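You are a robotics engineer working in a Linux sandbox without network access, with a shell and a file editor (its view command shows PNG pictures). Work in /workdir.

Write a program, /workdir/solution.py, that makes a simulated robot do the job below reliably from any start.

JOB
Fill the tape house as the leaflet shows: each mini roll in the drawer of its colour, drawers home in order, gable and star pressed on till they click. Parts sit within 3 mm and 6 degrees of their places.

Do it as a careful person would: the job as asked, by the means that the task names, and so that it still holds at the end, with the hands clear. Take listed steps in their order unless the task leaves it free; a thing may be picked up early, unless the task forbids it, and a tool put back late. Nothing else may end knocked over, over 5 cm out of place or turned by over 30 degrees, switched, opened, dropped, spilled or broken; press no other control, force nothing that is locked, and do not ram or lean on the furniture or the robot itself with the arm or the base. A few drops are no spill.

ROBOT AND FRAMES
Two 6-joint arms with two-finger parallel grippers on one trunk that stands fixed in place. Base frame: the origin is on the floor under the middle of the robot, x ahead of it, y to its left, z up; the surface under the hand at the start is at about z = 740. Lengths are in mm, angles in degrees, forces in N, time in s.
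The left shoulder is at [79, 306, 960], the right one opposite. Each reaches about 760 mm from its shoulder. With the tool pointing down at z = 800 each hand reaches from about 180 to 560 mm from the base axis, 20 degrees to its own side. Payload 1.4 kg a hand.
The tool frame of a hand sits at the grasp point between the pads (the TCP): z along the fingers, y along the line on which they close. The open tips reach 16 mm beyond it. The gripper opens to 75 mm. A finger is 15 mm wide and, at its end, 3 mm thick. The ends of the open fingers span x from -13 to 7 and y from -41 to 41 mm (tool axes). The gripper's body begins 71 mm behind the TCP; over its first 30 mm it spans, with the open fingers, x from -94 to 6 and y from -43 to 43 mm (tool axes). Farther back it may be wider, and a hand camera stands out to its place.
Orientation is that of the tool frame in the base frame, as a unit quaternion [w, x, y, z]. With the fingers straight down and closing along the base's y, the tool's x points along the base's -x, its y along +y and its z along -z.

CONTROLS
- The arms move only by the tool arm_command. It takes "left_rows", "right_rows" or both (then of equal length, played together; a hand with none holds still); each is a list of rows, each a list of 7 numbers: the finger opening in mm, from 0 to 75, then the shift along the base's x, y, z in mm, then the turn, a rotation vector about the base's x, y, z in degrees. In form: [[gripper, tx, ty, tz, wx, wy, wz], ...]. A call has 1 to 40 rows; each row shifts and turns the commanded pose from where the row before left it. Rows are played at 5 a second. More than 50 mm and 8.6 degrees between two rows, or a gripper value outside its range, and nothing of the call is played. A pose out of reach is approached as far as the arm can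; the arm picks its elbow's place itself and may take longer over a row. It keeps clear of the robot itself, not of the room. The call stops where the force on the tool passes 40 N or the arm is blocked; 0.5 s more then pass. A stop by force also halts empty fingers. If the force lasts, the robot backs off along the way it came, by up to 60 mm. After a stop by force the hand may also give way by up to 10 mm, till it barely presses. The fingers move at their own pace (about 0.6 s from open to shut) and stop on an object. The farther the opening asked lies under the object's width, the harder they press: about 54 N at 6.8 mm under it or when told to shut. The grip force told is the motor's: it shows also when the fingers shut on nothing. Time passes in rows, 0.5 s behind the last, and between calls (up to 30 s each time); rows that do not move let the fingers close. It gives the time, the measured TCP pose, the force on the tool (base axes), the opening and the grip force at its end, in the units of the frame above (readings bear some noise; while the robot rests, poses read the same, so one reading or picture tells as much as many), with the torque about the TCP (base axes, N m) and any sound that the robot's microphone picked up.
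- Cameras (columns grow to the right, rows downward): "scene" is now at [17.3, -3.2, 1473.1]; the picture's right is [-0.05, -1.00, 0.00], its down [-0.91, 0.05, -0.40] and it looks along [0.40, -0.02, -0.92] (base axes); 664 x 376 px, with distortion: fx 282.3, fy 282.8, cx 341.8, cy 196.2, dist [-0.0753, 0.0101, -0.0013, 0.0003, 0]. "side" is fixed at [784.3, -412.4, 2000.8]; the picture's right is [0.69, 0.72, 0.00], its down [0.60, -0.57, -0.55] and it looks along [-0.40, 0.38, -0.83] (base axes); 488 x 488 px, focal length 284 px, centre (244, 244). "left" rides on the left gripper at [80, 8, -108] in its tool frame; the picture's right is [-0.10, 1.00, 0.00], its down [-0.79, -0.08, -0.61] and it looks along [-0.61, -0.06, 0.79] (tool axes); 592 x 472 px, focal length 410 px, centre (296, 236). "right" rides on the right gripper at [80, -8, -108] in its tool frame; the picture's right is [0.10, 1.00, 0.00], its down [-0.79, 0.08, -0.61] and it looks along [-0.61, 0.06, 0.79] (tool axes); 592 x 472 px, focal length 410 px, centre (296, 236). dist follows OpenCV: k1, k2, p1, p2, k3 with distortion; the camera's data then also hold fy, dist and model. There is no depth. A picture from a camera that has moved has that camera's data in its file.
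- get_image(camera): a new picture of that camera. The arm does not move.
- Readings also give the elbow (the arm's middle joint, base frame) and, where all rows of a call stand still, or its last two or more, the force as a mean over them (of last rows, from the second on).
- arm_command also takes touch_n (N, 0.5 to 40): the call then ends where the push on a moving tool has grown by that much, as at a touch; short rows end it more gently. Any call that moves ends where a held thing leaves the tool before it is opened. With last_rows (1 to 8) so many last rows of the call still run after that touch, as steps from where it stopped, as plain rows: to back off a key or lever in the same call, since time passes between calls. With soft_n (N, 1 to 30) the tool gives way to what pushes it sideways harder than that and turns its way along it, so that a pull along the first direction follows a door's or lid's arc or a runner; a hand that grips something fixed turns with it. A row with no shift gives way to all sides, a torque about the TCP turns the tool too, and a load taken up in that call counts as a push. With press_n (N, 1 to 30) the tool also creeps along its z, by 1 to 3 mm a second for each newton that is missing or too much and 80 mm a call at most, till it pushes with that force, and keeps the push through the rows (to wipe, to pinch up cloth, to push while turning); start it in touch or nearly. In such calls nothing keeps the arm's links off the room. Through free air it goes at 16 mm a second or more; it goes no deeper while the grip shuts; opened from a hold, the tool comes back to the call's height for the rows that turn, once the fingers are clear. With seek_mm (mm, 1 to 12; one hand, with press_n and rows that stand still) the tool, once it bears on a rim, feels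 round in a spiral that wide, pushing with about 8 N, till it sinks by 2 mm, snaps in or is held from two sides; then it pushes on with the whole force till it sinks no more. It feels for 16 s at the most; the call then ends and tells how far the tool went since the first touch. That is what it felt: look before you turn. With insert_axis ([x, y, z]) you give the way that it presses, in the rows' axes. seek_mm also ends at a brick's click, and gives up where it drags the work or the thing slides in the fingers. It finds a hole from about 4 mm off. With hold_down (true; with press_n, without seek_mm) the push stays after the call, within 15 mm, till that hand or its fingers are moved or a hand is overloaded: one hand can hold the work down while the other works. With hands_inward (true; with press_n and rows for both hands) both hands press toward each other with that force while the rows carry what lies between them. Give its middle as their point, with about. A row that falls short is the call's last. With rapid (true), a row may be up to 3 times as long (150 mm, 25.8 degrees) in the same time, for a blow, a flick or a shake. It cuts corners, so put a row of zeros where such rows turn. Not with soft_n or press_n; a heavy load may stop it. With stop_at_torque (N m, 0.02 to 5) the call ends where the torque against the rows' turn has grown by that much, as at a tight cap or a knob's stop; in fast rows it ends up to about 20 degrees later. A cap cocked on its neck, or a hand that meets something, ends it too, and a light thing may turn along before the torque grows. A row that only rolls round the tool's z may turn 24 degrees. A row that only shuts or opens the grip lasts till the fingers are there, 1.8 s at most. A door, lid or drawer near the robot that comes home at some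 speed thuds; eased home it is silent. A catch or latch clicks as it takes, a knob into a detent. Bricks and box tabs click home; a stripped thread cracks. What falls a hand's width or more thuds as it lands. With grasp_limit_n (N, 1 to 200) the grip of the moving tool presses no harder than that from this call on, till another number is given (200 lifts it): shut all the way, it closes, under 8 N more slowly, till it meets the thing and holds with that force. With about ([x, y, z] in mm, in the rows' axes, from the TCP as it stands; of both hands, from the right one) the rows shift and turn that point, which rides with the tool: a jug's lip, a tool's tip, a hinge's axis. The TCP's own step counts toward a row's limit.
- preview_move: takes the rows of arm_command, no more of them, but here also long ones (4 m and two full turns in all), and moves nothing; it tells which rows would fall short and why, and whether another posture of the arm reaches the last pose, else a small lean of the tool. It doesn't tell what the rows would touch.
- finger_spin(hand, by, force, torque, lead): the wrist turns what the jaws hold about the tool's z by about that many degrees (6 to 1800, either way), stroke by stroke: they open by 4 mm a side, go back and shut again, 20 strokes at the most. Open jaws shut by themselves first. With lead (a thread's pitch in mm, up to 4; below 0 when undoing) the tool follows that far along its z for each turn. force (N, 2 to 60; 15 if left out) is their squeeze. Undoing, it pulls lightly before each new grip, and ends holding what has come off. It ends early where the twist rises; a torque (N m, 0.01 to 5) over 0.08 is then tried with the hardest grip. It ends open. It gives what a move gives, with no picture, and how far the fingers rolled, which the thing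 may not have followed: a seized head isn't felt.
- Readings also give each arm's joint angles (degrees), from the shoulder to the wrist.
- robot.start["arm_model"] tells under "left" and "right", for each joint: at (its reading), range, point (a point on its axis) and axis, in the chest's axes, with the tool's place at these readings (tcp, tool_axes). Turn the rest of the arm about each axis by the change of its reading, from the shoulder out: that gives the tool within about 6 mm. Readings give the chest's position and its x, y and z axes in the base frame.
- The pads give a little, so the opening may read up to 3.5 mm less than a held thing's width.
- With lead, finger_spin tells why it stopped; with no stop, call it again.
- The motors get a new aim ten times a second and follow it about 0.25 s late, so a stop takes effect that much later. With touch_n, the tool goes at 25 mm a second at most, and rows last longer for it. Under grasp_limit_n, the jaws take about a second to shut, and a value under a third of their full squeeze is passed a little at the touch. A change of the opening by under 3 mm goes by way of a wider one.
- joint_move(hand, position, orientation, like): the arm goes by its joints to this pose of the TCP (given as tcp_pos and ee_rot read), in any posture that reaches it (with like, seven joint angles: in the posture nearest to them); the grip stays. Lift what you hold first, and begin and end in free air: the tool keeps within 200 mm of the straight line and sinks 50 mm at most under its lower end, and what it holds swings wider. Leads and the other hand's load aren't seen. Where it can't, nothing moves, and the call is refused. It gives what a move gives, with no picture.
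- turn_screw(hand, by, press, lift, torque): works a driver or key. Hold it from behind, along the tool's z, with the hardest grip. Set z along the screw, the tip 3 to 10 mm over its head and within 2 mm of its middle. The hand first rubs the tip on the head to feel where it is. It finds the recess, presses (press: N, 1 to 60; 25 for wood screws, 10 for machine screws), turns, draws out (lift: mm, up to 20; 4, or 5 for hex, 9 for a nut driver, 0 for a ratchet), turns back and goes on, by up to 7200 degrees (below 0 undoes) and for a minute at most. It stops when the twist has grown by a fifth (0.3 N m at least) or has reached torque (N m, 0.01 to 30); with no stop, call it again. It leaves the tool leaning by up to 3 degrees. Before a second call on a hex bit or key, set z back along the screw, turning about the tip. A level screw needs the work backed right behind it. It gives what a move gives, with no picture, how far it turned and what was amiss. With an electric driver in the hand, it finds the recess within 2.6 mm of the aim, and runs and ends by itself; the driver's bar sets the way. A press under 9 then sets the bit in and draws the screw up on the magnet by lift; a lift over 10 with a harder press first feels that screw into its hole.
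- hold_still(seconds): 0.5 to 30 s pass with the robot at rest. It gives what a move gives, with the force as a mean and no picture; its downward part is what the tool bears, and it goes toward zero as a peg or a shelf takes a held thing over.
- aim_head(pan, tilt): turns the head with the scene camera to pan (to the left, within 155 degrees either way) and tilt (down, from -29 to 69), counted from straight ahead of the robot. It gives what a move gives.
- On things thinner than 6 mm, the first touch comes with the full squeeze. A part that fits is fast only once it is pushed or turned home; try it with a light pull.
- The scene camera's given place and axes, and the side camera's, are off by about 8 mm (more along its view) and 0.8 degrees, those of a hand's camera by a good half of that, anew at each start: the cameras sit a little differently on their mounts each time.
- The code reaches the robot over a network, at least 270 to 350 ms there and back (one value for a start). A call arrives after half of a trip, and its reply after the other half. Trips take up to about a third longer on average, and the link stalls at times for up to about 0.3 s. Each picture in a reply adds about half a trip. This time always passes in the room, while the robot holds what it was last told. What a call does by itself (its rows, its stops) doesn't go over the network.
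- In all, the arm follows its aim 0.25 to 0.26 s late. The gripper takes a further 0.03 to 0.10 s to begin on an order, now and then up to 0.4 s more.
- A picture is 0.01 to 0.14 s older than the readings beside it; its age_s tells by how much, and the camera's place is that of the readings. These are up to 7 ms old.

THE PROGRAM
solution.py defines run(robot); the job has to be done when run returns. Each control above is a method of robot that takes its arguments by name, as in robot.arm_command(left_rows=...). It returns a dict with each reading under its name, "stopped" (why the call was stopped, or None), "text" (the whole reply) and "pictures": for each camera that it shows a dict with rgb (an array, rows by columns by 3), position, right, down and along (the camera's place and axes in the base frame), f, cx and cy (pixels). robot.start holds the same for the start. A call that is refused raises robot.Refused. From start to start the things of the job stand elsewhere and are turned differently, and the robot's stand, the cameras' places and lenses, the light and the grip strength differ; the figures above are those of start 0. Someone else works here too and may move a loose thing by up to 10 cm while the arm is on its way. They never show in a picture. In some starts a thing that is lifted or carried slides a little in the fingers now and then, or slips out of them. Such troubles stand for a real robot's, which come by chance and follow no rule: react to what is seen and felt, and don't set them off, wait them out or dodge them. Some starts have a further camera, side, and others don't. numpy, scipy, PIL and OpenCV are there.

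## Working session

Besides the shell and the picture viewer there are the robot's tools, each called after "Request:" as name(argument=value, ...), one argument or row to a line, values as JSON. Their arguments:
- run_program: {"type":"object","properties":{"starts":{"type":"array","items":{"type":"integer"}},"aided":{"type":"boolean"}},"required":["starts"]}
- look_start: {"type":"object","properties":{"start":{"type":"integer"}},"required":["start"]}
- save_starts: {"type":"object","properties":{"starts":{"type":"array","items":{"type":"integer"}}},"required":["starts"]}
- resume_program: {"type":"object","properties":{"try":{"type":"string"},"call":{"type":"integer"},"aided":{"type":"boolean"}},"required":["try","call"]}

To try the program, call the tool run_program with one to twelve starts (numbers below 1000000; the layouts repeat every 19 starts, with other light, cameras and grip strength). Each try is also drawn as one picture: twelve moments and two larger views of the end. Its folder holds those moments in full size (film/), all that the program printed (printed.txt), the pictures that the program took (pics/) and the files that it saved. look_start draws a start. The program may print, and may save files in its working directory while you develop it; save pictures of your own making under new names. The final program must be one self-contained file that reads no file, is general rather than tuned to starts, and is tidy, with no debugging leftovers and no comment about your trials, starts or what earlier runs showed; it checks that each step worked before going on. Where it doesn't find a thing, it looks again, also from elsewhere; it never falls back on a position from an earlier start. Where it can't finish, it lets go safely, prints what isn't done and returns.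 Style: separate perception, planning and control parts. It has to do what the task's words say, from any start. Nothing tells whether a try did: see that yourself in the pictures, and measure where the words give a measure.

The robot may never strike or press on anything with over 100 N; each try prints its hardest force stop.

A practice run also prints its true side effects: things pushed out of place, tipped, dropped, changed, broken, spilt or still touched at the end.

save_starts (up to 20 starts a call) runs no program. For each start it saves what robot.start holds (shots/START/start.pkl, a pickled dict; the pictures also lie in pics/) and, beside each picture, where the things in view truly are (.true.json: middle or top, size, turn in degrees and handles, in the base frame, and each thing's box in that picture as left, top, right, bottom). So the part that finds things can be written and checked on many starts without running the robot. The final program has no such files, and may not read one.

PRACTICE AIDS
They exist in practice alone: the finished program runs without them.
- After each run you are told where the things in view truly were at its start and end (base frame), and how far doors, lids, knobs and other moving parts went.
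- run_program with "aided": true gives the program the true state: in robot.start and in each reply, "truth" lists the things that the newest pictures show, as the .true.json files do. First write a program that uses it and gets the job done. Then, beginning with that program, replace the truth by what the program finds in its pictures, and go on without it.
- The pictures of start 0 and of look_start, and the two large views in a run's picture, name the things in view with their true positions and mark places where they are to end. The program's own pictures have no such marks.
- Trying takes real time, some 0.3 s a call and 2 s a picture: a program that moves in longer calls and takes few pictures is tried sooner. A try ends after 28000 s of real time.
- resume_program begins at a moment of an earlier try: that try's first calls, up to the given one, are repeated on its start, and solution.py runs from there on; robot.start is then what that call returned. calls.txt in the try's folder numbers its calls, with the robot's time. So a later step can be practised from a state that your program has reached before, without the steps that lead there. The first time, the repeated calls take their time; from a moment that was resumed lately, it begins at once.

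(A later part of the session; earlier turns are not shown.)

View /workdir/v/a.png

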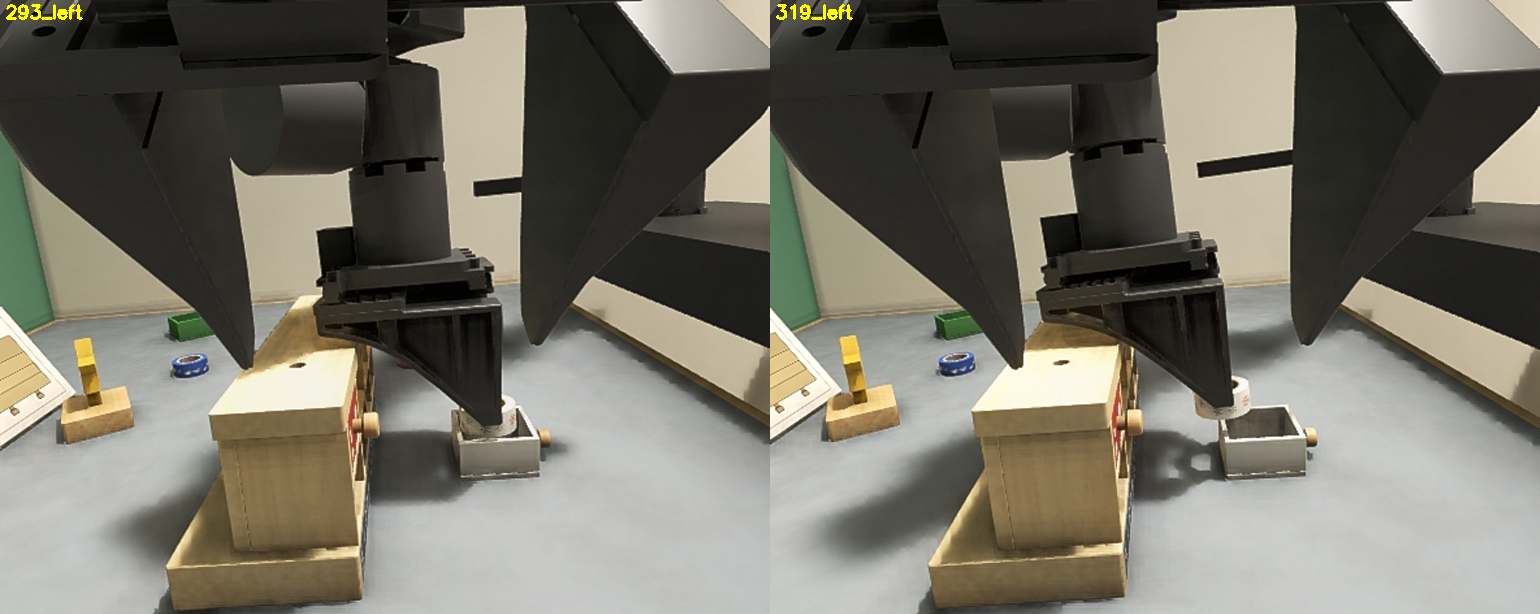

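```bash
cd /workdir/dev; ./e <<'E'
sub('60','''BODY_BALLS = np.vstack([balls(box(np.linspace(-82, -6, 5), np.linspace(-44, 44, 6), (-78, -92)), 13.0),
''','''BODY_BALLS = np.vstack([balls(box(np.linspace(-82, -6, 5), np.linspace(-44, 44, 6), (-78, -92)), 13.0),
                        balls(box((-87, -74), np.linspace(-34, 34, 5), [-51]), 9.0),
''')
E
time python3 mock.py e20.py 2>&1 | tail -25
```

```text
L0/0 cpu38 carry13 slide5 stow10 !!0  []
L1/0 cpu32 carry12 slide5 stow10 !!0  []
L2/0 cpu35 carry12 slide6 stow10 !!0  []
L3/0 cpu37 carry12 slide5 stow10 !!0  []
L4/0 cpu35 carry11 slide6 stow10 !!0  []
L5/0 cpu35 carry14 slide5 stow10 !!0  []
L6/0 cpu38 carry11 slide8 stow10 !!1  ['!! the left arm finds no clear way']
L7/0 cpu27 carry7 slide4 stow10 !!0  []
L8/0 cpu45 carry15 slide307 stow10 !!1  ['!! the right arm finds no clear way']
L9/0 cpu51 carry13 slide107 stow10 !!0  []
L10/0 cpu33 carry12 slide4 stow10 !!0  []
L11/0 cpu24 carry10 slide4 stow10 !!0  []
L12/0 cpu34 carry12 slide5 stow10 !!0  []
L13/0 cpu36 carry12 slide7 stow10 !!0  []
L14/0 cpu34 carry15 slide4 stow10 !!1  ['!! MOCK limit [ 33.5  56.3  18.8  83.3  63.6 -55.6]']
L15/0 cpu52 carry18 slide107 stow10 !!0  []
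L16/0 cpu31 carry15 slide4 stow10 !!0  []
L17/0 cpu49 carry8 slide2 stow6 !!10  ['!! there is no way to get at the purple drawer', "Stopped, as there is no way to get at the purple drawer. Not done: the purple roll and drawer; the pink roll and drawer; the gable; putting the gable's rest back; the star; putting the star's block back; the last check; taking the hands away.", 'GIVE UP ']
L18/0 cpu31 carry10 slide4 stow10 !!1  ['!! MOCK limit [ 41.4  56.   20.8  78.8 110.5  40.3]']
real	5m57.366s
user	11m38.218s
sys	0m1.394s
```

```bash
cd /workdir/dev; sh mk.sh e20.py; cat rec.py | head -80
```

```text
# ---- dev only: recorder ----
import pickle, time, traceback, zlib
np.set_printoptions(precision=1, suppress=True, linewidth=200)
class Rec:
    def __init__(s, robot):
        s.robot = robot; s.start = robot.start; s.Refused = robot.Refused; s.n = 0; s.t = 0
        s.f = open('log.pkl', 'wb'); s.out = open('notes.txt', 'w'); s.put('start', {}, robot.start)
    def put(s, name, kw, r):
        d = {k: v for k, v in r.items() if k not in ('arm_model', 'pictures')}
        d['pictures'] = {c: {k: (zlib.crc32(np.ascontiguousarray(v).tobytes()) if k == 'rgb' else v) for k, v in p.items()} for c, p in r.get('pictures', {}).items()}
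        s.last = r; s.t = r.get('t', s.t)
        pickle.dump((name, kw, d), s.f); s.f.flush()
    def note(s, *a):
        print('[%d %.0f]' % (s.n, s.t), *a, file=s.out, flush=True)
    def __getattr__(s, name):
        def call(**kw):
            r = getattr(s.robot, name)(**kw); s.n += 1; s.put(name, kw, r); return r
        return call
def true_pose(t):
    return upright(t['centre'][0], t['centre'][1], 740, t['yaw'] + 90.) @ shift({'little drawer': 6, 'plywood house': -41.7}.get(t['name'], 0))
def run(robot):
    global REC, note
    REC = robot if hasattr(type(robot), 'note') else Rec(robot); note = REC.note
    try: main(REC)
    except Exception:
        note(traceback.format_exc()); print(traceback.format_exc().splitlines()[-1])
    print('calls', REC.n, 't', REC.t, 'cpu %.0f' % time.process_time())
def dump(world, name):
    pickle.dump(([(NOUNS[t.shape],t.pose,t.seen,t.colour,t.side_votes) for t in world.things],[a.faults for a in world.arms],world.rims),open(name,'wb'))
def _short(a):
    if isinstance(a,Thing): return str(a)
    if isinstance(a,Arm): return a.name
    if isinstance(a,Move): return 'Move(%s c%.0f w%.0f tilt%.0f tw%.0f@%.0f -> %s yaw%.0f %s)'%(a.arm.name,a.cost,a.grasp.width,180-lean_of(a.grasp.seat),yaw_of(a.grasp.displacement),a.grasp.seat[1,3],a.goal[:2,3].round(),yaw_of(a.goal),[str(b) for b in a.blockers])
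    if isinstance(a,Grasp): return 'Grasp(w%.0f tilt%.0f)'%(a.width,180-lean_of(a.seat))
    if isinstance(a,Shape): return NOUNS[a]
    return a if isinstance(a,(str,int)) else ''
def _traced(name,f):
    def g(*a,**k):
        note(name,*[s for s in map(_short,a) if s!=''])
        return f(*a,**k)
    return g
def trace(*names):
    for n in names:
        if '.' in n: c,m=n.split('.');setattr(globals()[c],m,_traced(m,getattr(globals()[c],m)))
        else: globals()[n]=_traced(n,globals()[n])
_watch=watch
def watch(arm,*things,**k):
    try: _watch(arm,*things,**k)
    finally: note('   see',*['%s %s m%d%s'%(t,'%.2f/%.2f'%(t.sighting.support,t.sighting.share) if t.sighting else None,t.missed,' '+str(to_step(inverse(t.seat)@t.place)) if t.bearer else '') for t in things])
_straight=Arm.straight
def straight(s,*goals,**k):
    r=_straight(s,*goals,**k);e=to_step(pose(-goals[-1][:3,3])@s.pose@inverse(goals[-1])@pose(goals[-1][:3,3]))
    note('   str err',e,'w%.1f'%s.opening,r.get('heard',''));return r
Arm.straight=straight
_Tinit=Trouble.__init__
def _ti(s,*a): note('!!',*a);_Tinit(s,*a)
Trouble.__init__=_ti
_nudge=Arm.nudge
def nudge(s,goal,spot,lever):
    e=lambda:(carry(s.pose,spot)-carry(goal,spot));a=s.aim;b=e();_nudge(s,goal,spot,lever);note('   nudge',b,'->',e(),'J',[k+1 for k in range(6) if abs(s.aim-a)[k]>1e-6])
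Arm.nudge=nudge
_feel=Entry.feel
def feel(s,*st):
    r=_feel(s,*st);note('   feel',st[-1],'-> %.1f'%r[0],np.array(r[1]));return r
Entry.feel=feel
_press=Arm.press
def press(s,tool,spot,force):
    r=_press(s,tool,spot,force);note('   press',force,'|'.join(l for l in r['text'].split('\n') if not l.startswith(('left','right','chest','head','t:'))));return r
Arm.press=press
_flook=Fitting.look
def flook(s):
    try: _flook(s)
    finally: note('   fit',to_step(inverse(s.bearer.pose@s.seat)@s.part.pose))
Fitting.look=flook
_cen=centred
def centred(r,a):
    note('   off_aim',off_aim(r));return _cen(r,a)
_gu=Job.give_up
```

Request:
run_program(
  starts=[76,77,80,81,83,84,86,87,88,92,93,94],
  aided=true,
)

```text
start 76: the program ran to its end; ended at 1374 s after 769 calls; force stops 0; side effects: none; picture: runs/026_start76/film.png
truly, at the start (base frame, mm): plywood house middle [416.0, -197.0, 787.0], turned -172.0 degrees; little drawer middle [561.0, -436.0, 753.0], turned 163.0 degrees; mini roll middle [573.0, 64.0, 747.0], turned -144.0 degrees; little drawer middle [443.0, -83.0, 753.0], turned 161.0 degrees; mini roll middle [592.0, -512.0, 747.0], turned -65.0 degrees; little drawer middle [550.0, -354.0, 753.0], turned -2.0 degrees; mini roll middle [357.0, -62.0, 747.0], turned -58.0 degrees; little drawer middle [479.0, 152.0, 753.0], turned -55.0 degrees; mini roll middle [359.0, 8.0, 747.0], turned -136.0 degrees; little drawer middle [377.0, -381.0, 753.0], turned 93.0 degrees; mini roll middle [668.0, -73.0, 747.0], turned -15.0 degrees; little drawer middle [405.0, 308.0, 753.0], turned 84.0 degrees; mini roll middle [553.0, 388.0, 747.0], turned -67.0 degrees; little drawer middle [677.0, 403.0, 753.0], turned 53.0 degrees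; mini roll middle [317.0, -548.0, 747.0], turned -20.0 degrees; little drawer middle [461.0, -329.0, 753.0], turned -165.0 degrees
truly, at the end (base frame, mm): plywood house middle [486.0, 21.0, 787.0], turned -91.0 degrees; little drawer middle [463.0, 101.0, 808.0], turned -91.0 degrees; little drawer middle [462.0, 49.0, 808.0], turned -91.0 degrees; little drawer middle [461.0, -5.0, 808.0], turned -92.0 degrees; little drawer middle [459.0, -58.0, 808.0], turned -91.0 degrees; little drawer middle [464.0, 101.0, 777.0], turned -91.0 degrees; little drawer middle [462.0, 49.0, 777.0], turned -91.0 degrees; little drawer middle [461.0, -5.0, 777.0], turned -91.0 degrees; little drawer middle [460.0, -58.0, 777.0], turned -92.0 degrees; gable middle [471.0, 22.0, 865.0], turned -92.0 degrees; star middle [471.0, 22.0, 928.0], turned -92.0 degrees
The tape house is filled, and the gable and the star have clicked home.
calls 769 t 1374.0 cpu 119

start 77: the program ran to its end; ended at 1363 s after 787 calls; force stops 0; side effects: none; picture: runs/026_start77/film.png
truly, at the start (base frame, mm): plywood house middle [538.0, -48.0, 787.0], turned -90.0 degrees; little drawer middle [443.0, -83.0, 753.0], turned -95.0 degrees; mini roll middle [496.0, 242.0, 747.0], turned 84.0 degrees; little drawer middle [450.0, 379.0, 753.0], turned 141.0 degrees; mini roll middle [409.0, -529.0, 747.0], turned 137.0 degrees; little drawer middle [753.0, -482.0, 753.0], turned -178.0 degrees; mini roll middle [351.0, -79.0, 747.0], turned 45.0 degrees; little drawer middle [533.0, 118.0, 753.0], turned -108.0 degrees; mini roll middle [578.0, 465.0, 747.0], turned -171.0 degrees; little drawer middle [291.0, -187.0, 753.0], turned 123.0 degrees; mini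 roll middle [586.0, -430.0, 747.0], turned 91.0 degrees; little drawer middle [668.0, -29.0, 753.0], turned -31.0 degrees; mini roll middle [368.0, 240.0, 747.0], turned -116.0 degrees; little drawer middle [376.0, 99.0, 753.0], turned 76.0 degrees; mini roll middle [667.0, -180.0, 747.0], turned 63.0 degrees; little drawer middle [376.0, -290.0, 753.0], turned -30.0 degrees
truly, at the end (base frame, mm): plywood house middle [495.0, 13.0, 787.0], turned -91.0 degrees; little drawer middle [471.0, 93.0, 808.0], turned -91.0 degrees; mini roll middle [477.0, 93.0, 807.0], turned 42.0 degrees; little drawer middle [470.0, 40.0, 808.0], turned -91.0 degrees; little drawer middle [469.0, -12.0, 808.0], turned -91.0 degrees; little drawer middle [469.0, -66.0, 808.0], turned -91.0 degrees; mini roll middle [476.0, -67.0, 807.0], turned 144.0 degrees; little drawer middle [471.0, 93.0, 777.0], turned -91.0 degrees; little drawer middle [471.0, 41.0, 777.0], turned -91.0 degrees; mini roll middle [476.0, 41.0, 775.0], turned -144.0 degrees; little drawer middle [470.0, -13.0, 777.0], turned -91.0 degrees; little drawer middle [469.0, -66.0, 777.0], turned -91.0 degrees; gable middle [480.0, 14.0, 865.0], turned -91.0 degrees; star middle [480.0, 14.0, 928.0], turned -91.0 degrees; star block middle [560.0, -324.0, 749.0], turned -113.0 degrees
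The tape house is filled, and the gable and the star have clicked home.
calls 787 t 1362.7 cpu 114

start 80: the program ran to its end; ended at 1347 s after 750 calls; force stops 0; side effects: none; picture: runs/026_start80/film.png
truly, at the start (base frame, mm): plywood house middle [579.0, -65.0, 787.0], turned 90.0 degrees; little drawer middle [385.0, -474.0, 753.0], turned 106.0 degrees; mini roll middle [390.0, 217.0, 747.0], turned -168.0 degrees; little drawer middle [437.0, 437.0, 753.0], turned -78.0 degrees; mini roll middle [436.0, -344.0, 747.0], turned 136.0 degrees; little drawer middle [673.0, -372.0, 753.0], turned 120.0 degrees; mini roll middle [506.0, 338.0, 747.0], turned 94.0 degrees; little drawer middle [522.0, 262.0, 753.0], turned -128.0 degrees; mini roll middle [431.0, 115.0, 747.0], turned -160.0 degrees; little drawer middle [490.0, -482.0, 753.0], turned -111.0 degrees; mini roll middle [532.0, -248.0, 747.0], turned 176.0 degrees; little drawer middle [426.0, -15.0, 753.0], turned -118.0 degrees; mini roll middle [341.0, 280.0, 747.0], turned -14.0 degrees; little drawer middle [513.0, 125.0, 753.0], turned 177.0 degrees; little drawer middle [427.0, -251.0, 753.0], turned 112.0 degrees; mini roll middle [448.0, -130.0, 747.0], turned -140.0 degrees
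truly, at the end (base frame, mm): plywood house middle [493.0, 5.0, 787.0], turned -92.0 degrees; little drawer middle [471.0, 85.0, 808.0], turned -92.0 degrees; mini roll middle [478.0, 83.0, 807.0], turned 148.0 degrees; little drawer middle [469.0, 32.0, 808.0], turned -92.0 degrees; little drawer middle [467.0, -21.0, 808.0], turned -92.0 degrees; little drawer middle [465.0, -74.0, 808.0], turned -92.0 degrees; mini roll middle [471.0, -73.0, 807.0], turned -122.0 degrees; little drawer middle [471.0, 86.0, 777.0], turned -92.0 degrees; little drawer middle [469.0, 32.0, 777.0], turned -92.0 degrees; little drawer middle [467.0, -21.0, 777.0], turned -92.0 degrees; little drawer middle [465.0, -75.0, 777.0], turned -92.0 degrees; gable middle [478.0, 5.0, 865.0], turned -92.0 degrees; star middle [478.0, 5.0, 928.0], turned -91.0 degrees
The tape house is filled, and the gable and the star have clicked home.
calls 750 t 1347.2 cpu 112

start 81: the program ran to its end; ended at 1366 s after 815 calls; force stops 0; side effects: none; picture: runs/026_start81/film.png
truly, at the start (base frame, mm): plywood house middle [551.0, -44.0, 787.0], turned -84.0 degrees; little drawer middle [674.0, -507.0, 753.0], turned 115.0 degrees; mini roll middle [309.0, 247.0, 747.0], turned 150.0 degrees; little drawer middle [443.0, 11.0, 753.0], turned -28.0 degrees; mini roll middle [464.0, -282.0, 747.0], turned -57.0 degrees; little drawer middle [586.0, -479.0, 753.0], turned 83.0 degrees; mini roll middle [585.0, 124.0, 747.0], turned -120.0 degrees; little drawer middle [520.0, 281.0, 753.0], turned 20.0 degrees; mini roll middle [335.0, 172.0, 747.0], turned -49.0 degrees; little drawer middle [431.0, -512.0, 753.0], turned -86.0 degrees; mini roll middle [554.0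, -398.0, 747.0], turned -133.0 degrees; little drawer middle [303.0, 64.0, 753.0], turned -123.0 degrees; mini roll middle [395.0, 358.0, 747.0], turned -127.0 degrees; little drawer middle [490.0, 170.0, 753.0], turned -150.0 degrees; mini roll middle [625.0, -401.0, 747.0], turned -160.0 degrees; little drawer middle [480.0, -399.0, 753.0], turned 92.0 degrees
truly, at the end (base frame, mm): plywood house middle [496.0, 12.0, 787.0], turned -90.0 degrees; little drawer middle [472.0, 91.0, 808.0], turned -90.0 degrees; little drawer middle [472.0, 39.0, 808.0], turned -90.0 degrees; little drawer middle [471.0, -14.0, 808.0], turned -91.0 degrees; little drawer middle [471.0, -67.0, 808.0], turned -90.0 degrees; little drawer middle [472.0, 92.0, 777.0], turned -90.0 degrees; little drawer middle [472.0, 39.0, 777.0], turned -90.0 degrees; little drawer middle [471.0, -14.0, 777.0], turned -90.0 degrees; little drawer middle [471.0, -68.0, 777.0], turned -90.0 degrees; gable middle [481.0, 12.0, 865.0], turned -90.0 degrees; star middle [481.0, 12.0, 928.0], turned -89.0 degrees
The tape house is filled, and the gable and the star have clicked home.
calls 815 t 1366.3 cpu 113

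start 83: the program ran to its end; ended at 1087 s after 610 calls; force stops 0; side effects: none; picture: runs/026_start83/film.png
truly, at the start (base frame, mm): plywood house middle [533.0, -153.0, 787.0], turned -84.0 degrees; little drawer middle [641.0, -261.0, 753.0], turned 118.0 degrees; mini roll middle [535.0, 258.0, 747.0], turned 63.0 degrees; little drawer middle [551.0, 130.0, 753.0], turned 103.0 degrees; mini roll middle [377.0, -318.0, 747.0], turned 55.0 degrees; little drawer middle [334.0, -493.0, 753.0], turned -38.0 degrees; mini roll middle [371.0, 38.0, 747.0], turned 158.0 degrees; little drawer middle [365.0, -135.0, 753.0], turned -59.0 degrees; mini roll middle [614.0, 282.0, 747.0], turned 86.0 degrees; little drawer middle [664.0, -458.0, 753.0], turned 21.0 degrees; mini roll middle [431.0, -544.0, 747.0], turned -130.0 degrees; little drawer middle [440.0, 211.0, 753.0], turned -103.0 degrees; mini roll middle [396.0, 325.0, 747.0], turned 61.0 degrees; little drawer middle [642.0, -168.0, 753.0], turned 39.0 degrees; mini roll middle [479.0, -651.0, 747.0], turned 174.0 degrees; little drawer middle [562.0, -434.0, 753.0], turned -107.0 degrees
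truly, at the end (base frame, mm): plywood house middle [494.0, 23.0, 787.0], turned -90.0 degrees; little drawer middle [470.0, 49.0, 808.0], turned -90.0 degrees; little drawer middle [469.0, -56.0, 808.0], turned -90.0 degrees; little drawer middle [470.0, 50.0, 777.0], turned -90.0 degrees; little drawer middle [470.0, -4.0, 777.0], turned -90.0 degrees; little drawer middle [470.0, -57.0, 777.0], turned -90.0 degrees; gable middle [479.0, 23.0, 865.0], turned -90.0 degrees; star middle [524.0, -328.0, 782.0], turned -94.0 degrees; star block middle [524.0, -328.0, 749.0], turned -94.0 degrees
Stopped, as there is no way to put the gable's rest back. Not done: putting the gable's rest back; the star; putting the star's block back; the last check; taking the hands away.
calls 610 t 1087.2 cpu 93

start 84: the program ran to its end; ended at 1044 s after 569 calls; force stops 0; side effects: none; picture: runs/026_start84/film.png
truly, at the start (base frame, mm): plywood house middle [428.0, -89.0, 787.0], turned 151.0 degrees; little drawer middle [509.0, -434.0, 753.0], turned 120.0 degrees; mini roll middle [457.0, 278.0, 747.0], turned 16.0 degrees; little drawer middle [549.0, 313.0, 753.0], turned -17.0 degrees; mini roll middle [765.0, -299.0, 747.0], turned -177.0 degrees; little drawer middle [502.0, -574.0, 753.0], turned 64.0 degrees; mini roll middle [647.0, 78.0, 747.0], turned 174.0 degrees; little drawer middle [316.0, 369.0, 753.0], turned -3.0 degrees; mini roll middle [591.0, -59.0, 747.0], turned 166.0 degrees; little drawer middle [641.0, -400.0, 753.0], turned -75.0 degrees; mini roll middle [757.0, -481.0, 747.0], turned -120.0 degrees; little drawer middle [617.0, -200.0, 753.0], turned -123.0 degrees; mini roll middle [443.0, 129.0, 747.0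], turned 72.0 degrees; little drawer middle [412.0, 421.0, 753.0], turned 142.0 degrees; mini roll middle [636.0, -577.0, 747.0], turned 123.0 degrees; little drawer middle [368.0, -258.0, 753.0], turned -153.0 degrees
truly, at the end (base frame, mm): plywood house middle [500.0, 6.0, 787.0], turned -92.0 degrees; little drawer middle [478.0, 86.0, 808.0], turned -92.0 degrees; little drawer middle [476.0, 33.0, 808.0], turned -92.0 degrees; little drawer middle [474.0, -19.0, 808.0], turned -92.0 degrees; little drawer middle [472.0, -74.0, 808.0], turned -92.0 degrees; little drawer middle [617.0, -200.0, 753.0], turned -123.0 degrees; mini roll middle [406.0, 220.0, 747.0], turned 73.0 degrees; little drawer middle [412.0, 421.0, 753.0], turned 142.0 degrees; mini roll middle [636.0, -577.0, 747.0], turned 123.0 degrees; little drawer middle [368.0, -258.0, 753.0], turned -153.0 degrees; mini roll middle [393.0, -357.0, 747.0], turned 74.0 degrees; gable middle [653.0, 252.0, 786.0], turned -90.0 degrees; star middle [544.0, -315.0, 782.0], turned -66.0 degrees; star block middle [544.0, -315.0, 749.0], turned -66.0 degrees
Stopped, as there is no way to move the house aside. Not done: the orange roll and drawer; the purple roll and drawer; the pink roll and drawer; the gable; putting the gable's rest back; the star; putting the star's block back; the last check; taking the hands away.
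calls 569 t 1043.9 cpu 94

start 86: the program ran to its end; ended at 218 s after 110 calls; force stops 0; side effects: none; picture: runs/026_start86/film.png
truly, at the start (base frame, mm): plywood house middle [384.0, 7.0, 787.0], turned 97.0 degrees; little drawer middle [517.0, -106.0, 753.0], turned -99.0 degrees; mini roll middle [406.0, 275.0, 747.0], turned 115.0 degrees; little drawer middle [440.0, 431.0, 753.0], turned -175.0 degrees; mini roll middle [479.0, -313.0, 747.0], turned 139.0 degrees; little drawer middle [585.0, -269.0, 753.0], turned 97.0 degrees; mini roll middle [629.0, 322.0, 747.0], turned -79.0 degrees; little drawer middle [677.0, 126.0, 753.0], turned -115.0 degrees; mini roll middle [532.0, 135.0, 747.0], turned 154.0 degrees; little drawer middle [659.0, -385.0, 753.0], turned 22.0 degrees; little drawer middle [509.0, 242.0, 753.0], turned -33.0 degrees; mini roll middle [499.0, 542.0, 747.0], turned 149.0 degrees; little drawer middle [526.0, 362.0, 753.0], turned -179.0 degrees; mini roll middle [653.0, 14.0, 747.0], turned 146.0 degrees; little drawer middle [386.0, -233.0, 753.0], turned -47.0 degrees; mini roll middle [545.0, -27.0, 747.0], turned 26.0 degrees
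truly, at the end (base frame, mm): plywood house middle [345.0, 294.0, 787.0], turned -90.0 degrees; little drawer middle [285.0, -200.0, 753.0], turned -90.0 degrees; mini roll middle [406.0, 275.0, 747.0], turned 115.0 degrees; little drawer middle [440.0, 431.0, 753.0], turned -175.0 degrees; mini roll middle [479.0, -313.0, 747.0], turned 139.0 degrees; little drawer middle [585.0, -269.0, 753.0], turned 97.0 degrees; mini roll middle [629.0, 322.0, 747.0], turned -79.0 degrees; little drawer middle [677.0, 126.0, 753.0], turned -115.0 degrees; little drawer middle [659.0, -385.0, 753.0], turned 22.0 degrees; little drawer middle [509.0, 242.0, 753.0], turned -33.0 degrees; mini roll middle [499.0, 542.0, 747.0], turned 149.0 degrees; little drawer middle [526.0, 362.0, 753.0], turned -179.0 degrees; little drawer middle [386.0, -233.0, 753.0], turned -47.0 degrees; mini roll middle [487.0, -177.0, 747.0], turned 20.0 degrees; gable middle [702.0, 369.0, 786.0], turned -90.0 degrees; star middle [715.0, -222.0, 782.0], turned -81.0 degrees
Stopped, as there is no way to bring the house within reach. Not done: the red roll and drawer; the white roll and drawer; the green roll and drawer; the yellow roll and drawer; the blue roll and drawer; the orange roll and drawer; the purple roll and drawer; the pink roll and drawer; the gable; putting the gable's rest back; the star; putting the star's block back; the last check; taking the hands away.
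calls 110 t 218.3 cpu 32

start 87: the program ran to its end; ended at 1314 s after 732 calls; force stops 0; side effects: none; picture: runs/026_start87/film.png
truly, at the start (base frame, mm): plywood house middle [559.0, -91.0, 787.0], turned -87.0 degrees; little drawer middle [391.0, -140.0, 753.0], turned -32.0 degrees; mini roll middle [519.0, 196.0, 747.0], turned -155.0 degrees; little drawer middle [444.0, 396.0, 753.0], turned 90.0 degrees; mini roll middle [468.0, -208.0, 747.0], turned -169.0 degrees; little drawer middle [389.0, -621.0, 753.0], turned -48.0 degrees; mini roll middle [665.0, 41.0, 747.0], turned -139.0 degrees; little drawer middle [394.0, 200.0, 753.0], turned 20.0 degrees; mini roll middle [377.0, 12.0, 747.0], turned -136.0 degrees; little drawer middle [677.0, -416.0, 753.0], turned 94.0 degrees; mini roll middle [318.0, -225.0, 747.0], turned -164.0 degrees; little drawer middle [668.0, -143.0, 753.0], turned 14.0 degrees; mini roll middle [455.0, 67.0, 747.0], turned -19.0 degrees; little drawer middle [557.0, 419.0, 753.0], turned 86.0 degrees; mini roll middle [279.0, -430.0, 747.0], turned -165.0 degrees; little drawer middle [548.0, -416.0, 753.0], turned -126.0 degrees
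truly, at the end (base frame, mm): plywood house middle [494.0, 19.0, 787.0], turned -91.0 degrees; little drawer middle [470.0, 99.0, 808.0], turned -91.0 degrees; mini roll middle [475.0, 97.0, 807.0], turned -178.0 degrees; little drawer middle [469.0, 46.0, 808.0], turned -91.0 degrees; mini roll middle [476.0, 47.0, 807.0], turned -132.0 degrees; little drawer middle [468.0, -7.0, 808.0], turned -91.0 degrees; mini roll middle [476.0, -8.0, 807.0], turned -116.0 degrees; little drawer middle [467.0, -60.0, 808.0], turned -91.0 degrees; mini roll middle [473.0, -60.0, 807.0], turned -115.0 degrees; little drawer middle [471.0, 99.0, 777.0], turned -91.0 degrees; mini roll middle [478.0, 100.0, 775.0], turned -67.0 degrees; little drawer middle [470.0, 47.0, 777.0], turned -91.0 degrees; mini roll middle [474.0, 46.0, 775.0], turned -123.0 degrees; little drawer middle [469.0, -7.0, 777.0], turned -91.0 degrees; mini roll middle [474.0, -7.0, 775.0], turned -87.0 degrees; little drawer middle [468.0, -60.0, 777.0], turned -91.0 degrees
The tape house is filled, and the gable and the star have clicked home.
calls 732 t 1313.7 cpu 105

start 88: the program ran to its end; ended at 1316 s after 757 calls; force stops 0; side effects: none; picture: runs/026_start88/film.png
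truly, at the start (base frame, mm): plywood house middle [553.0, -28.0, 787.0], turned -89.0 degrees; little drawer middle [400.0, -19.0, 753.0], turned 14.0 degrees; mini roll middle [593.0, 472.0, 747.0], turned -64.0 degrees; little drawer middle [379.0, 139.0, 753.0], turned -177.0 degrees; mini roll middle [442.0, -235.0, 747.0], turned 165.0 degrees; little drawer middle [492.0, -404.0, 753.0], turned -35.0 degrees; mini roll middle [471.0, 248.0, 747.0], turned -126.0 degrees; little drawer middle [405.0, 390.0, 753.0], turned 60.0 degrees; mini roll middle [452.0, 121.0, 747.0], turned 170.0 degrees; little drawer middle [634.0, -252.0, 753.0], turned 175.0 degrees; mini roll middle [497.0, -313.0, 747.0], turned 110.0 degrees; little drawer middle [544.0, 200.0, 753.0], turned 98.0 degrees; mini roll middle [321.0, 218.0, 747.0], turned -54.0 degrees; little drawer middle [546.0, 335.0, 753.0], turned 133.0 degrees; mini roll middle [714.0, -552.0, 747.0], turned 146.0 degrees; little drawer middle [643.0, 76.0, 753.0], turned 91.0 degrees
truly, at the end (base frame, mm): plywood house middle [483.0, 15.0, 787.0], turned -91.0 degrees; little drawer middle [460.0, 95.0, 808.0], turned -91.0 degrees; mini roll middle [467.0, 91.0, 807.0], turned -140.0 degrees; little drawer middle [459.0, 42.0, 808.0], turned -91.0 degrees; little drawer middle [458.0, -11.0, 808.0], turned -91.0 degrees; little drawer middle [457.0, -64.0, 808.0], turned -91.0 degrees; little drawer middle [460.0, 95.0, 777.0], turned -91.0 degrees; little drawer middle [459.0, 42.0, 777.0], turned -91.0 degrees; little drawer middle [458.0, -12.0, 777.0], turned -91.0 degrees; little drawer middle [457.0, -65.0, 777.0], turned -91.0 degrees; gable middle [468.0, 15.0, 865.0], turned -91.0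 degrees; star middle [468.0, 15.0, 928.0], turned -92.0 degrees
The tape house is filled, and the gable and the star have clicked home.
calls 757 t 1316.1 cpu 117

start 92: the program ran to its end; ended at 1343 s after 781 calls; force stops 0; side effects: none; picture: runs/026_start92/film.png
truly, at the start (base frame, mm): plywood house middle [533.0, 36.0, 787.0], turned -90.0 degrees; little drawer middle [421.0, -328.0, 753.0], turned -132.0 degrees; mini roll middle [286.0, 476.0, 747.0], turned -157.0 degrees; little drawer middle [299.0, 142.0, 753.0], turned -161.0 degrees; mini roll middle [433.0, -143.0, 747.0], turned -153.0 degrees; little drawer middle [394.0, -468.0, 753.0], turned -107.0 degrees; mini roll middle [434.0, 137.0, 747.0], turned -175.0 degrees; little drawer middle [661.0, 5.0, 753.0], turned 138.0 degrees; mini roll middle [407.0, 71.0, 747.0], turned -125.0 degrees; little drawer middle [546.0, -438.0, 753.0], turned -167.0 degrees; mini roll middle [680.0, 150.0, 747.0], turned 25.0 degrees; little drawer middle [364.0, 368.0, 753.0], turned -92.0 degrees; mini roll middle [725.0, 265.0, 747.0], turned 125.0 degrees; little drawer middle [475.0, 440.0, 753.0], turned 60.0 degrees; mini roll middle [659.0, -183.0, 747.0], turned 6.0 degrees; little drawer middle [666.0, -263.0, 753.0], turned 158.0 degrees
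truly, at the end (base frame, mm): plywood house middle [472.0, 98.0, 787.0], turned -90.0 degrees; little drawer middle [447.0, 178.0, 808.0], turned -90.0 degrees; mini roll middle [452.0, 177.0, 807.0], turned 121.0 degrees; little drawer middle [447.0, 124.0, 808.0], turned -89.0 degrees; mini roll middle [454.0, 124.0, 807.0], turned -114.0 degrees; little drawer middle [447.0, 72.0, 808.0], turned -90.0 degrees; mini roll middle [453.0, 74.0, 807.0], turned 50.0 degrees; little drawer middle [447.0, 19.0, 808.0], turned -90.0 degrees; mini roll middle [452.0, 18.0, 807.0], turned -143.0 degrees; little drawer middle [447.0, 178.0, 777.0], turned -90.0 degrees; little drawer middle [447.0, 124.0, 777.0], turned -90.0 degrees; little drawer middle [448.0, 71.0, 777.0], turned -90.0 degrees; little drawer middle [448.0, 18.0, 777.0], turned -90.0 degrees; gable middle [457.0, 99.0, 866.0], turned -90.0 degrees; star middle [591.0, -127.0, 782.0], turned -92.0 degrees; star block middle [591.0, -127.0, 749.0], turned -92.0 degrees
Stopped, as the right arm stopped: out of reach. Not done: the gable; putting the gable's rest back; the star; putting the star's block back; the last check; taking the hands away.
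calls 781 t 1342.6 cpu 120

start 93: the program ran to its end; ended at 1451 s after 790 calls; force stops 0; side effects: none; picture: runs/026_start93/film.png
truly, at the start (base frame, mm): plywood house middle [542.0, 83.0, 787.0], turned -95.0 degrees; little drawer middle [515.0, -355.0, 753.0], turned 24.0 degrees; mini roll middle [499.0, 313.0, 747.0], turned -69.0 degrees; little drawer middle [378.0, 78.0, 753.0], turned 157.0 degrees; mini roll middle [308.0, -169.0, 747.0], turned -157.0 degrees; little drawer middle [566.0, -98.0, 753.0], turned 155.0 degrees; mini roll middle [268.0, 124.0, 747.0], turned -177.0 degrees; little drawer middle [377.0, 314.0, 753.0], turned -54.0 degrees; mini roll middle [563.0, 276.0, 747.0], turned 105.0 degrees; little drawer middle [567.0, -456.0, 753.0], turned 111.0 degrees; mini roll middle [425.0, -86.0, 747.0], turned 113.0 degrees; little drawer middle [665.0, 95.0, 753.0], turned -179.0 degrees; mini roll middle [460.0, 398.0, 747.0], turned 92.0 degrees; little drawer middle [801.0, 296.0, 753.0], turned -29.0 degrees; mini roll middle [713.0, -281.0, 747.0], turned 56.0 degrees; little drawer middle [623.0, -206.0, 753.0], turned 67.0 degrees
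truly, at the end (base frame, mm): plywood house middle [503.0, 43.0, 787.0], turned -91.0 degrees; little drawer middle [479.0, 123.0, 808.0], turned -91.0 degrees; little drawer middle [479.0, 70.0, 808.0], turned -91.0 degrees; little drawer middle [478.0, 17.0, 808.0], turned -91.0 degrees; little drawer middle [477.0, -36.0, 808.0], turned -91.0 degrees; little drawer middle [480.0, 123.0, 777.0], turned -91.0 degrees; little drawer middle [479.0, 70.0, 777.0], turned -91.0 degrees; little drawer middle [478.0, 17.0, 777.0], turned -91.0 degrees; little drawer middle [477.0, -37.0, 777.0], turned -91.0 degrees; gable middle [488.0, 44.0, 865.0], turned -91.0 degrees; star middle [488.0, 44.0, 928.0], turned -90.0 degrees; star block middle [602.0, -305.0, 749.0], turned -115.0 degrees
The tape house is filled, and the gable and the star have clicked home.
calls 790 t 1451.1 cpu 126

start 94: the program ran to its end; ended at 1233 s after 703 calls; force stops 0; side effects: none; picture: runs/026_start94/film.png
truly, at the start (base frame, mm): plywood house middle [546.0, -79.0, 787.0], turned -68.0 degrees; little drawer middle [401.0, 46.0, 753.0], turned 149.0 degrees; mini roll middle [573.0, 430.0, 747.0], turned 134.0 degrees; little drawer middle [372.0, 138.0, 753.0], turned 3.0 degrees; mini roll middle [405.0, -410.0, 747.0], turned 107.0 degrees; little drawer middle [650.0, -511.0, 753.0], turned 8.0 degrees; mini roll middle [325.0, -12.0, 747.0], turned -33.0 degrees; little drawer middle [561.0, 326.0, 753.0], turned 175.0 degrees; mini roll middle [611.0, 90.0, 747.0], turned 36.0 degrees; little drawer middle [326.0, -363.0, 753.0], turned -56.0 degrees; mini roll middle [506.0, -418.0, 747.0], turned 30.0 degrees; little drawer middle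 [490.0, 110.0, 753.0], turned 72.0 degrees; mini roll middle [499.0, 441.0, 747.0], turned -126.0 degrees; little drawer middle [284.0, 253.0, 753.0], turned 172.0 degrees; mini roll middle [430.0, -242.0, 747.0], turned -122.0 degrees; little drawer middle [671.0, -378.0, 753.0], turned 149.0 degrees
truly, at the end (base frame, mm): plywood house middle [505.0, 24.0, 787.0], turned -92.0 degrees; little drawer middle [483.0, 104.0, 808.0], turned -92.0 degrees; mini roll middle [491.0, 101.0, 807.0], turned 75.0 degrees; little drawer middle [481.0, 51.0, 808.0], turned -92.0 degrees; mini roll middle [486.0, 52.0, 807.0], turned 169.0 degrees; little drawer middle [480.0, -2.0, 808.0], turned -92.0 degrees; mini roll middle [486.0, -1.0, 807.0], turned -75.0 degrees; little drawer middle [478.0, -55.0, 808.0], turned -92.0 degrees; mini roll middle [484.0, -53.0, 807.0], turned 151.0 degrees; little drawer middle [483.0, 104.0, 777.0], turned -92.0 degrees; mini roll middle [489.0, 105.0, 775.0], turned 88.0 degrees; little drawer middle [481.0, 51.0, 777.0], turned -92.0 degrees; mini roll middle [487.0, 49.0, 775.0], turned 173.0 degrees; little drawer middle [480.0, -2.0, 777.0], turned -92.0 degrees; mini roll middle [486.0, -1.0, 775.0], turned -82.0 degrees; little drawer middle [478.0, -55.0, 777.0], turned -92.0 degrees
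The tape house is filled, and the gable and the star have clicked home.
calls 703 t 1232.8 cpu 100
```

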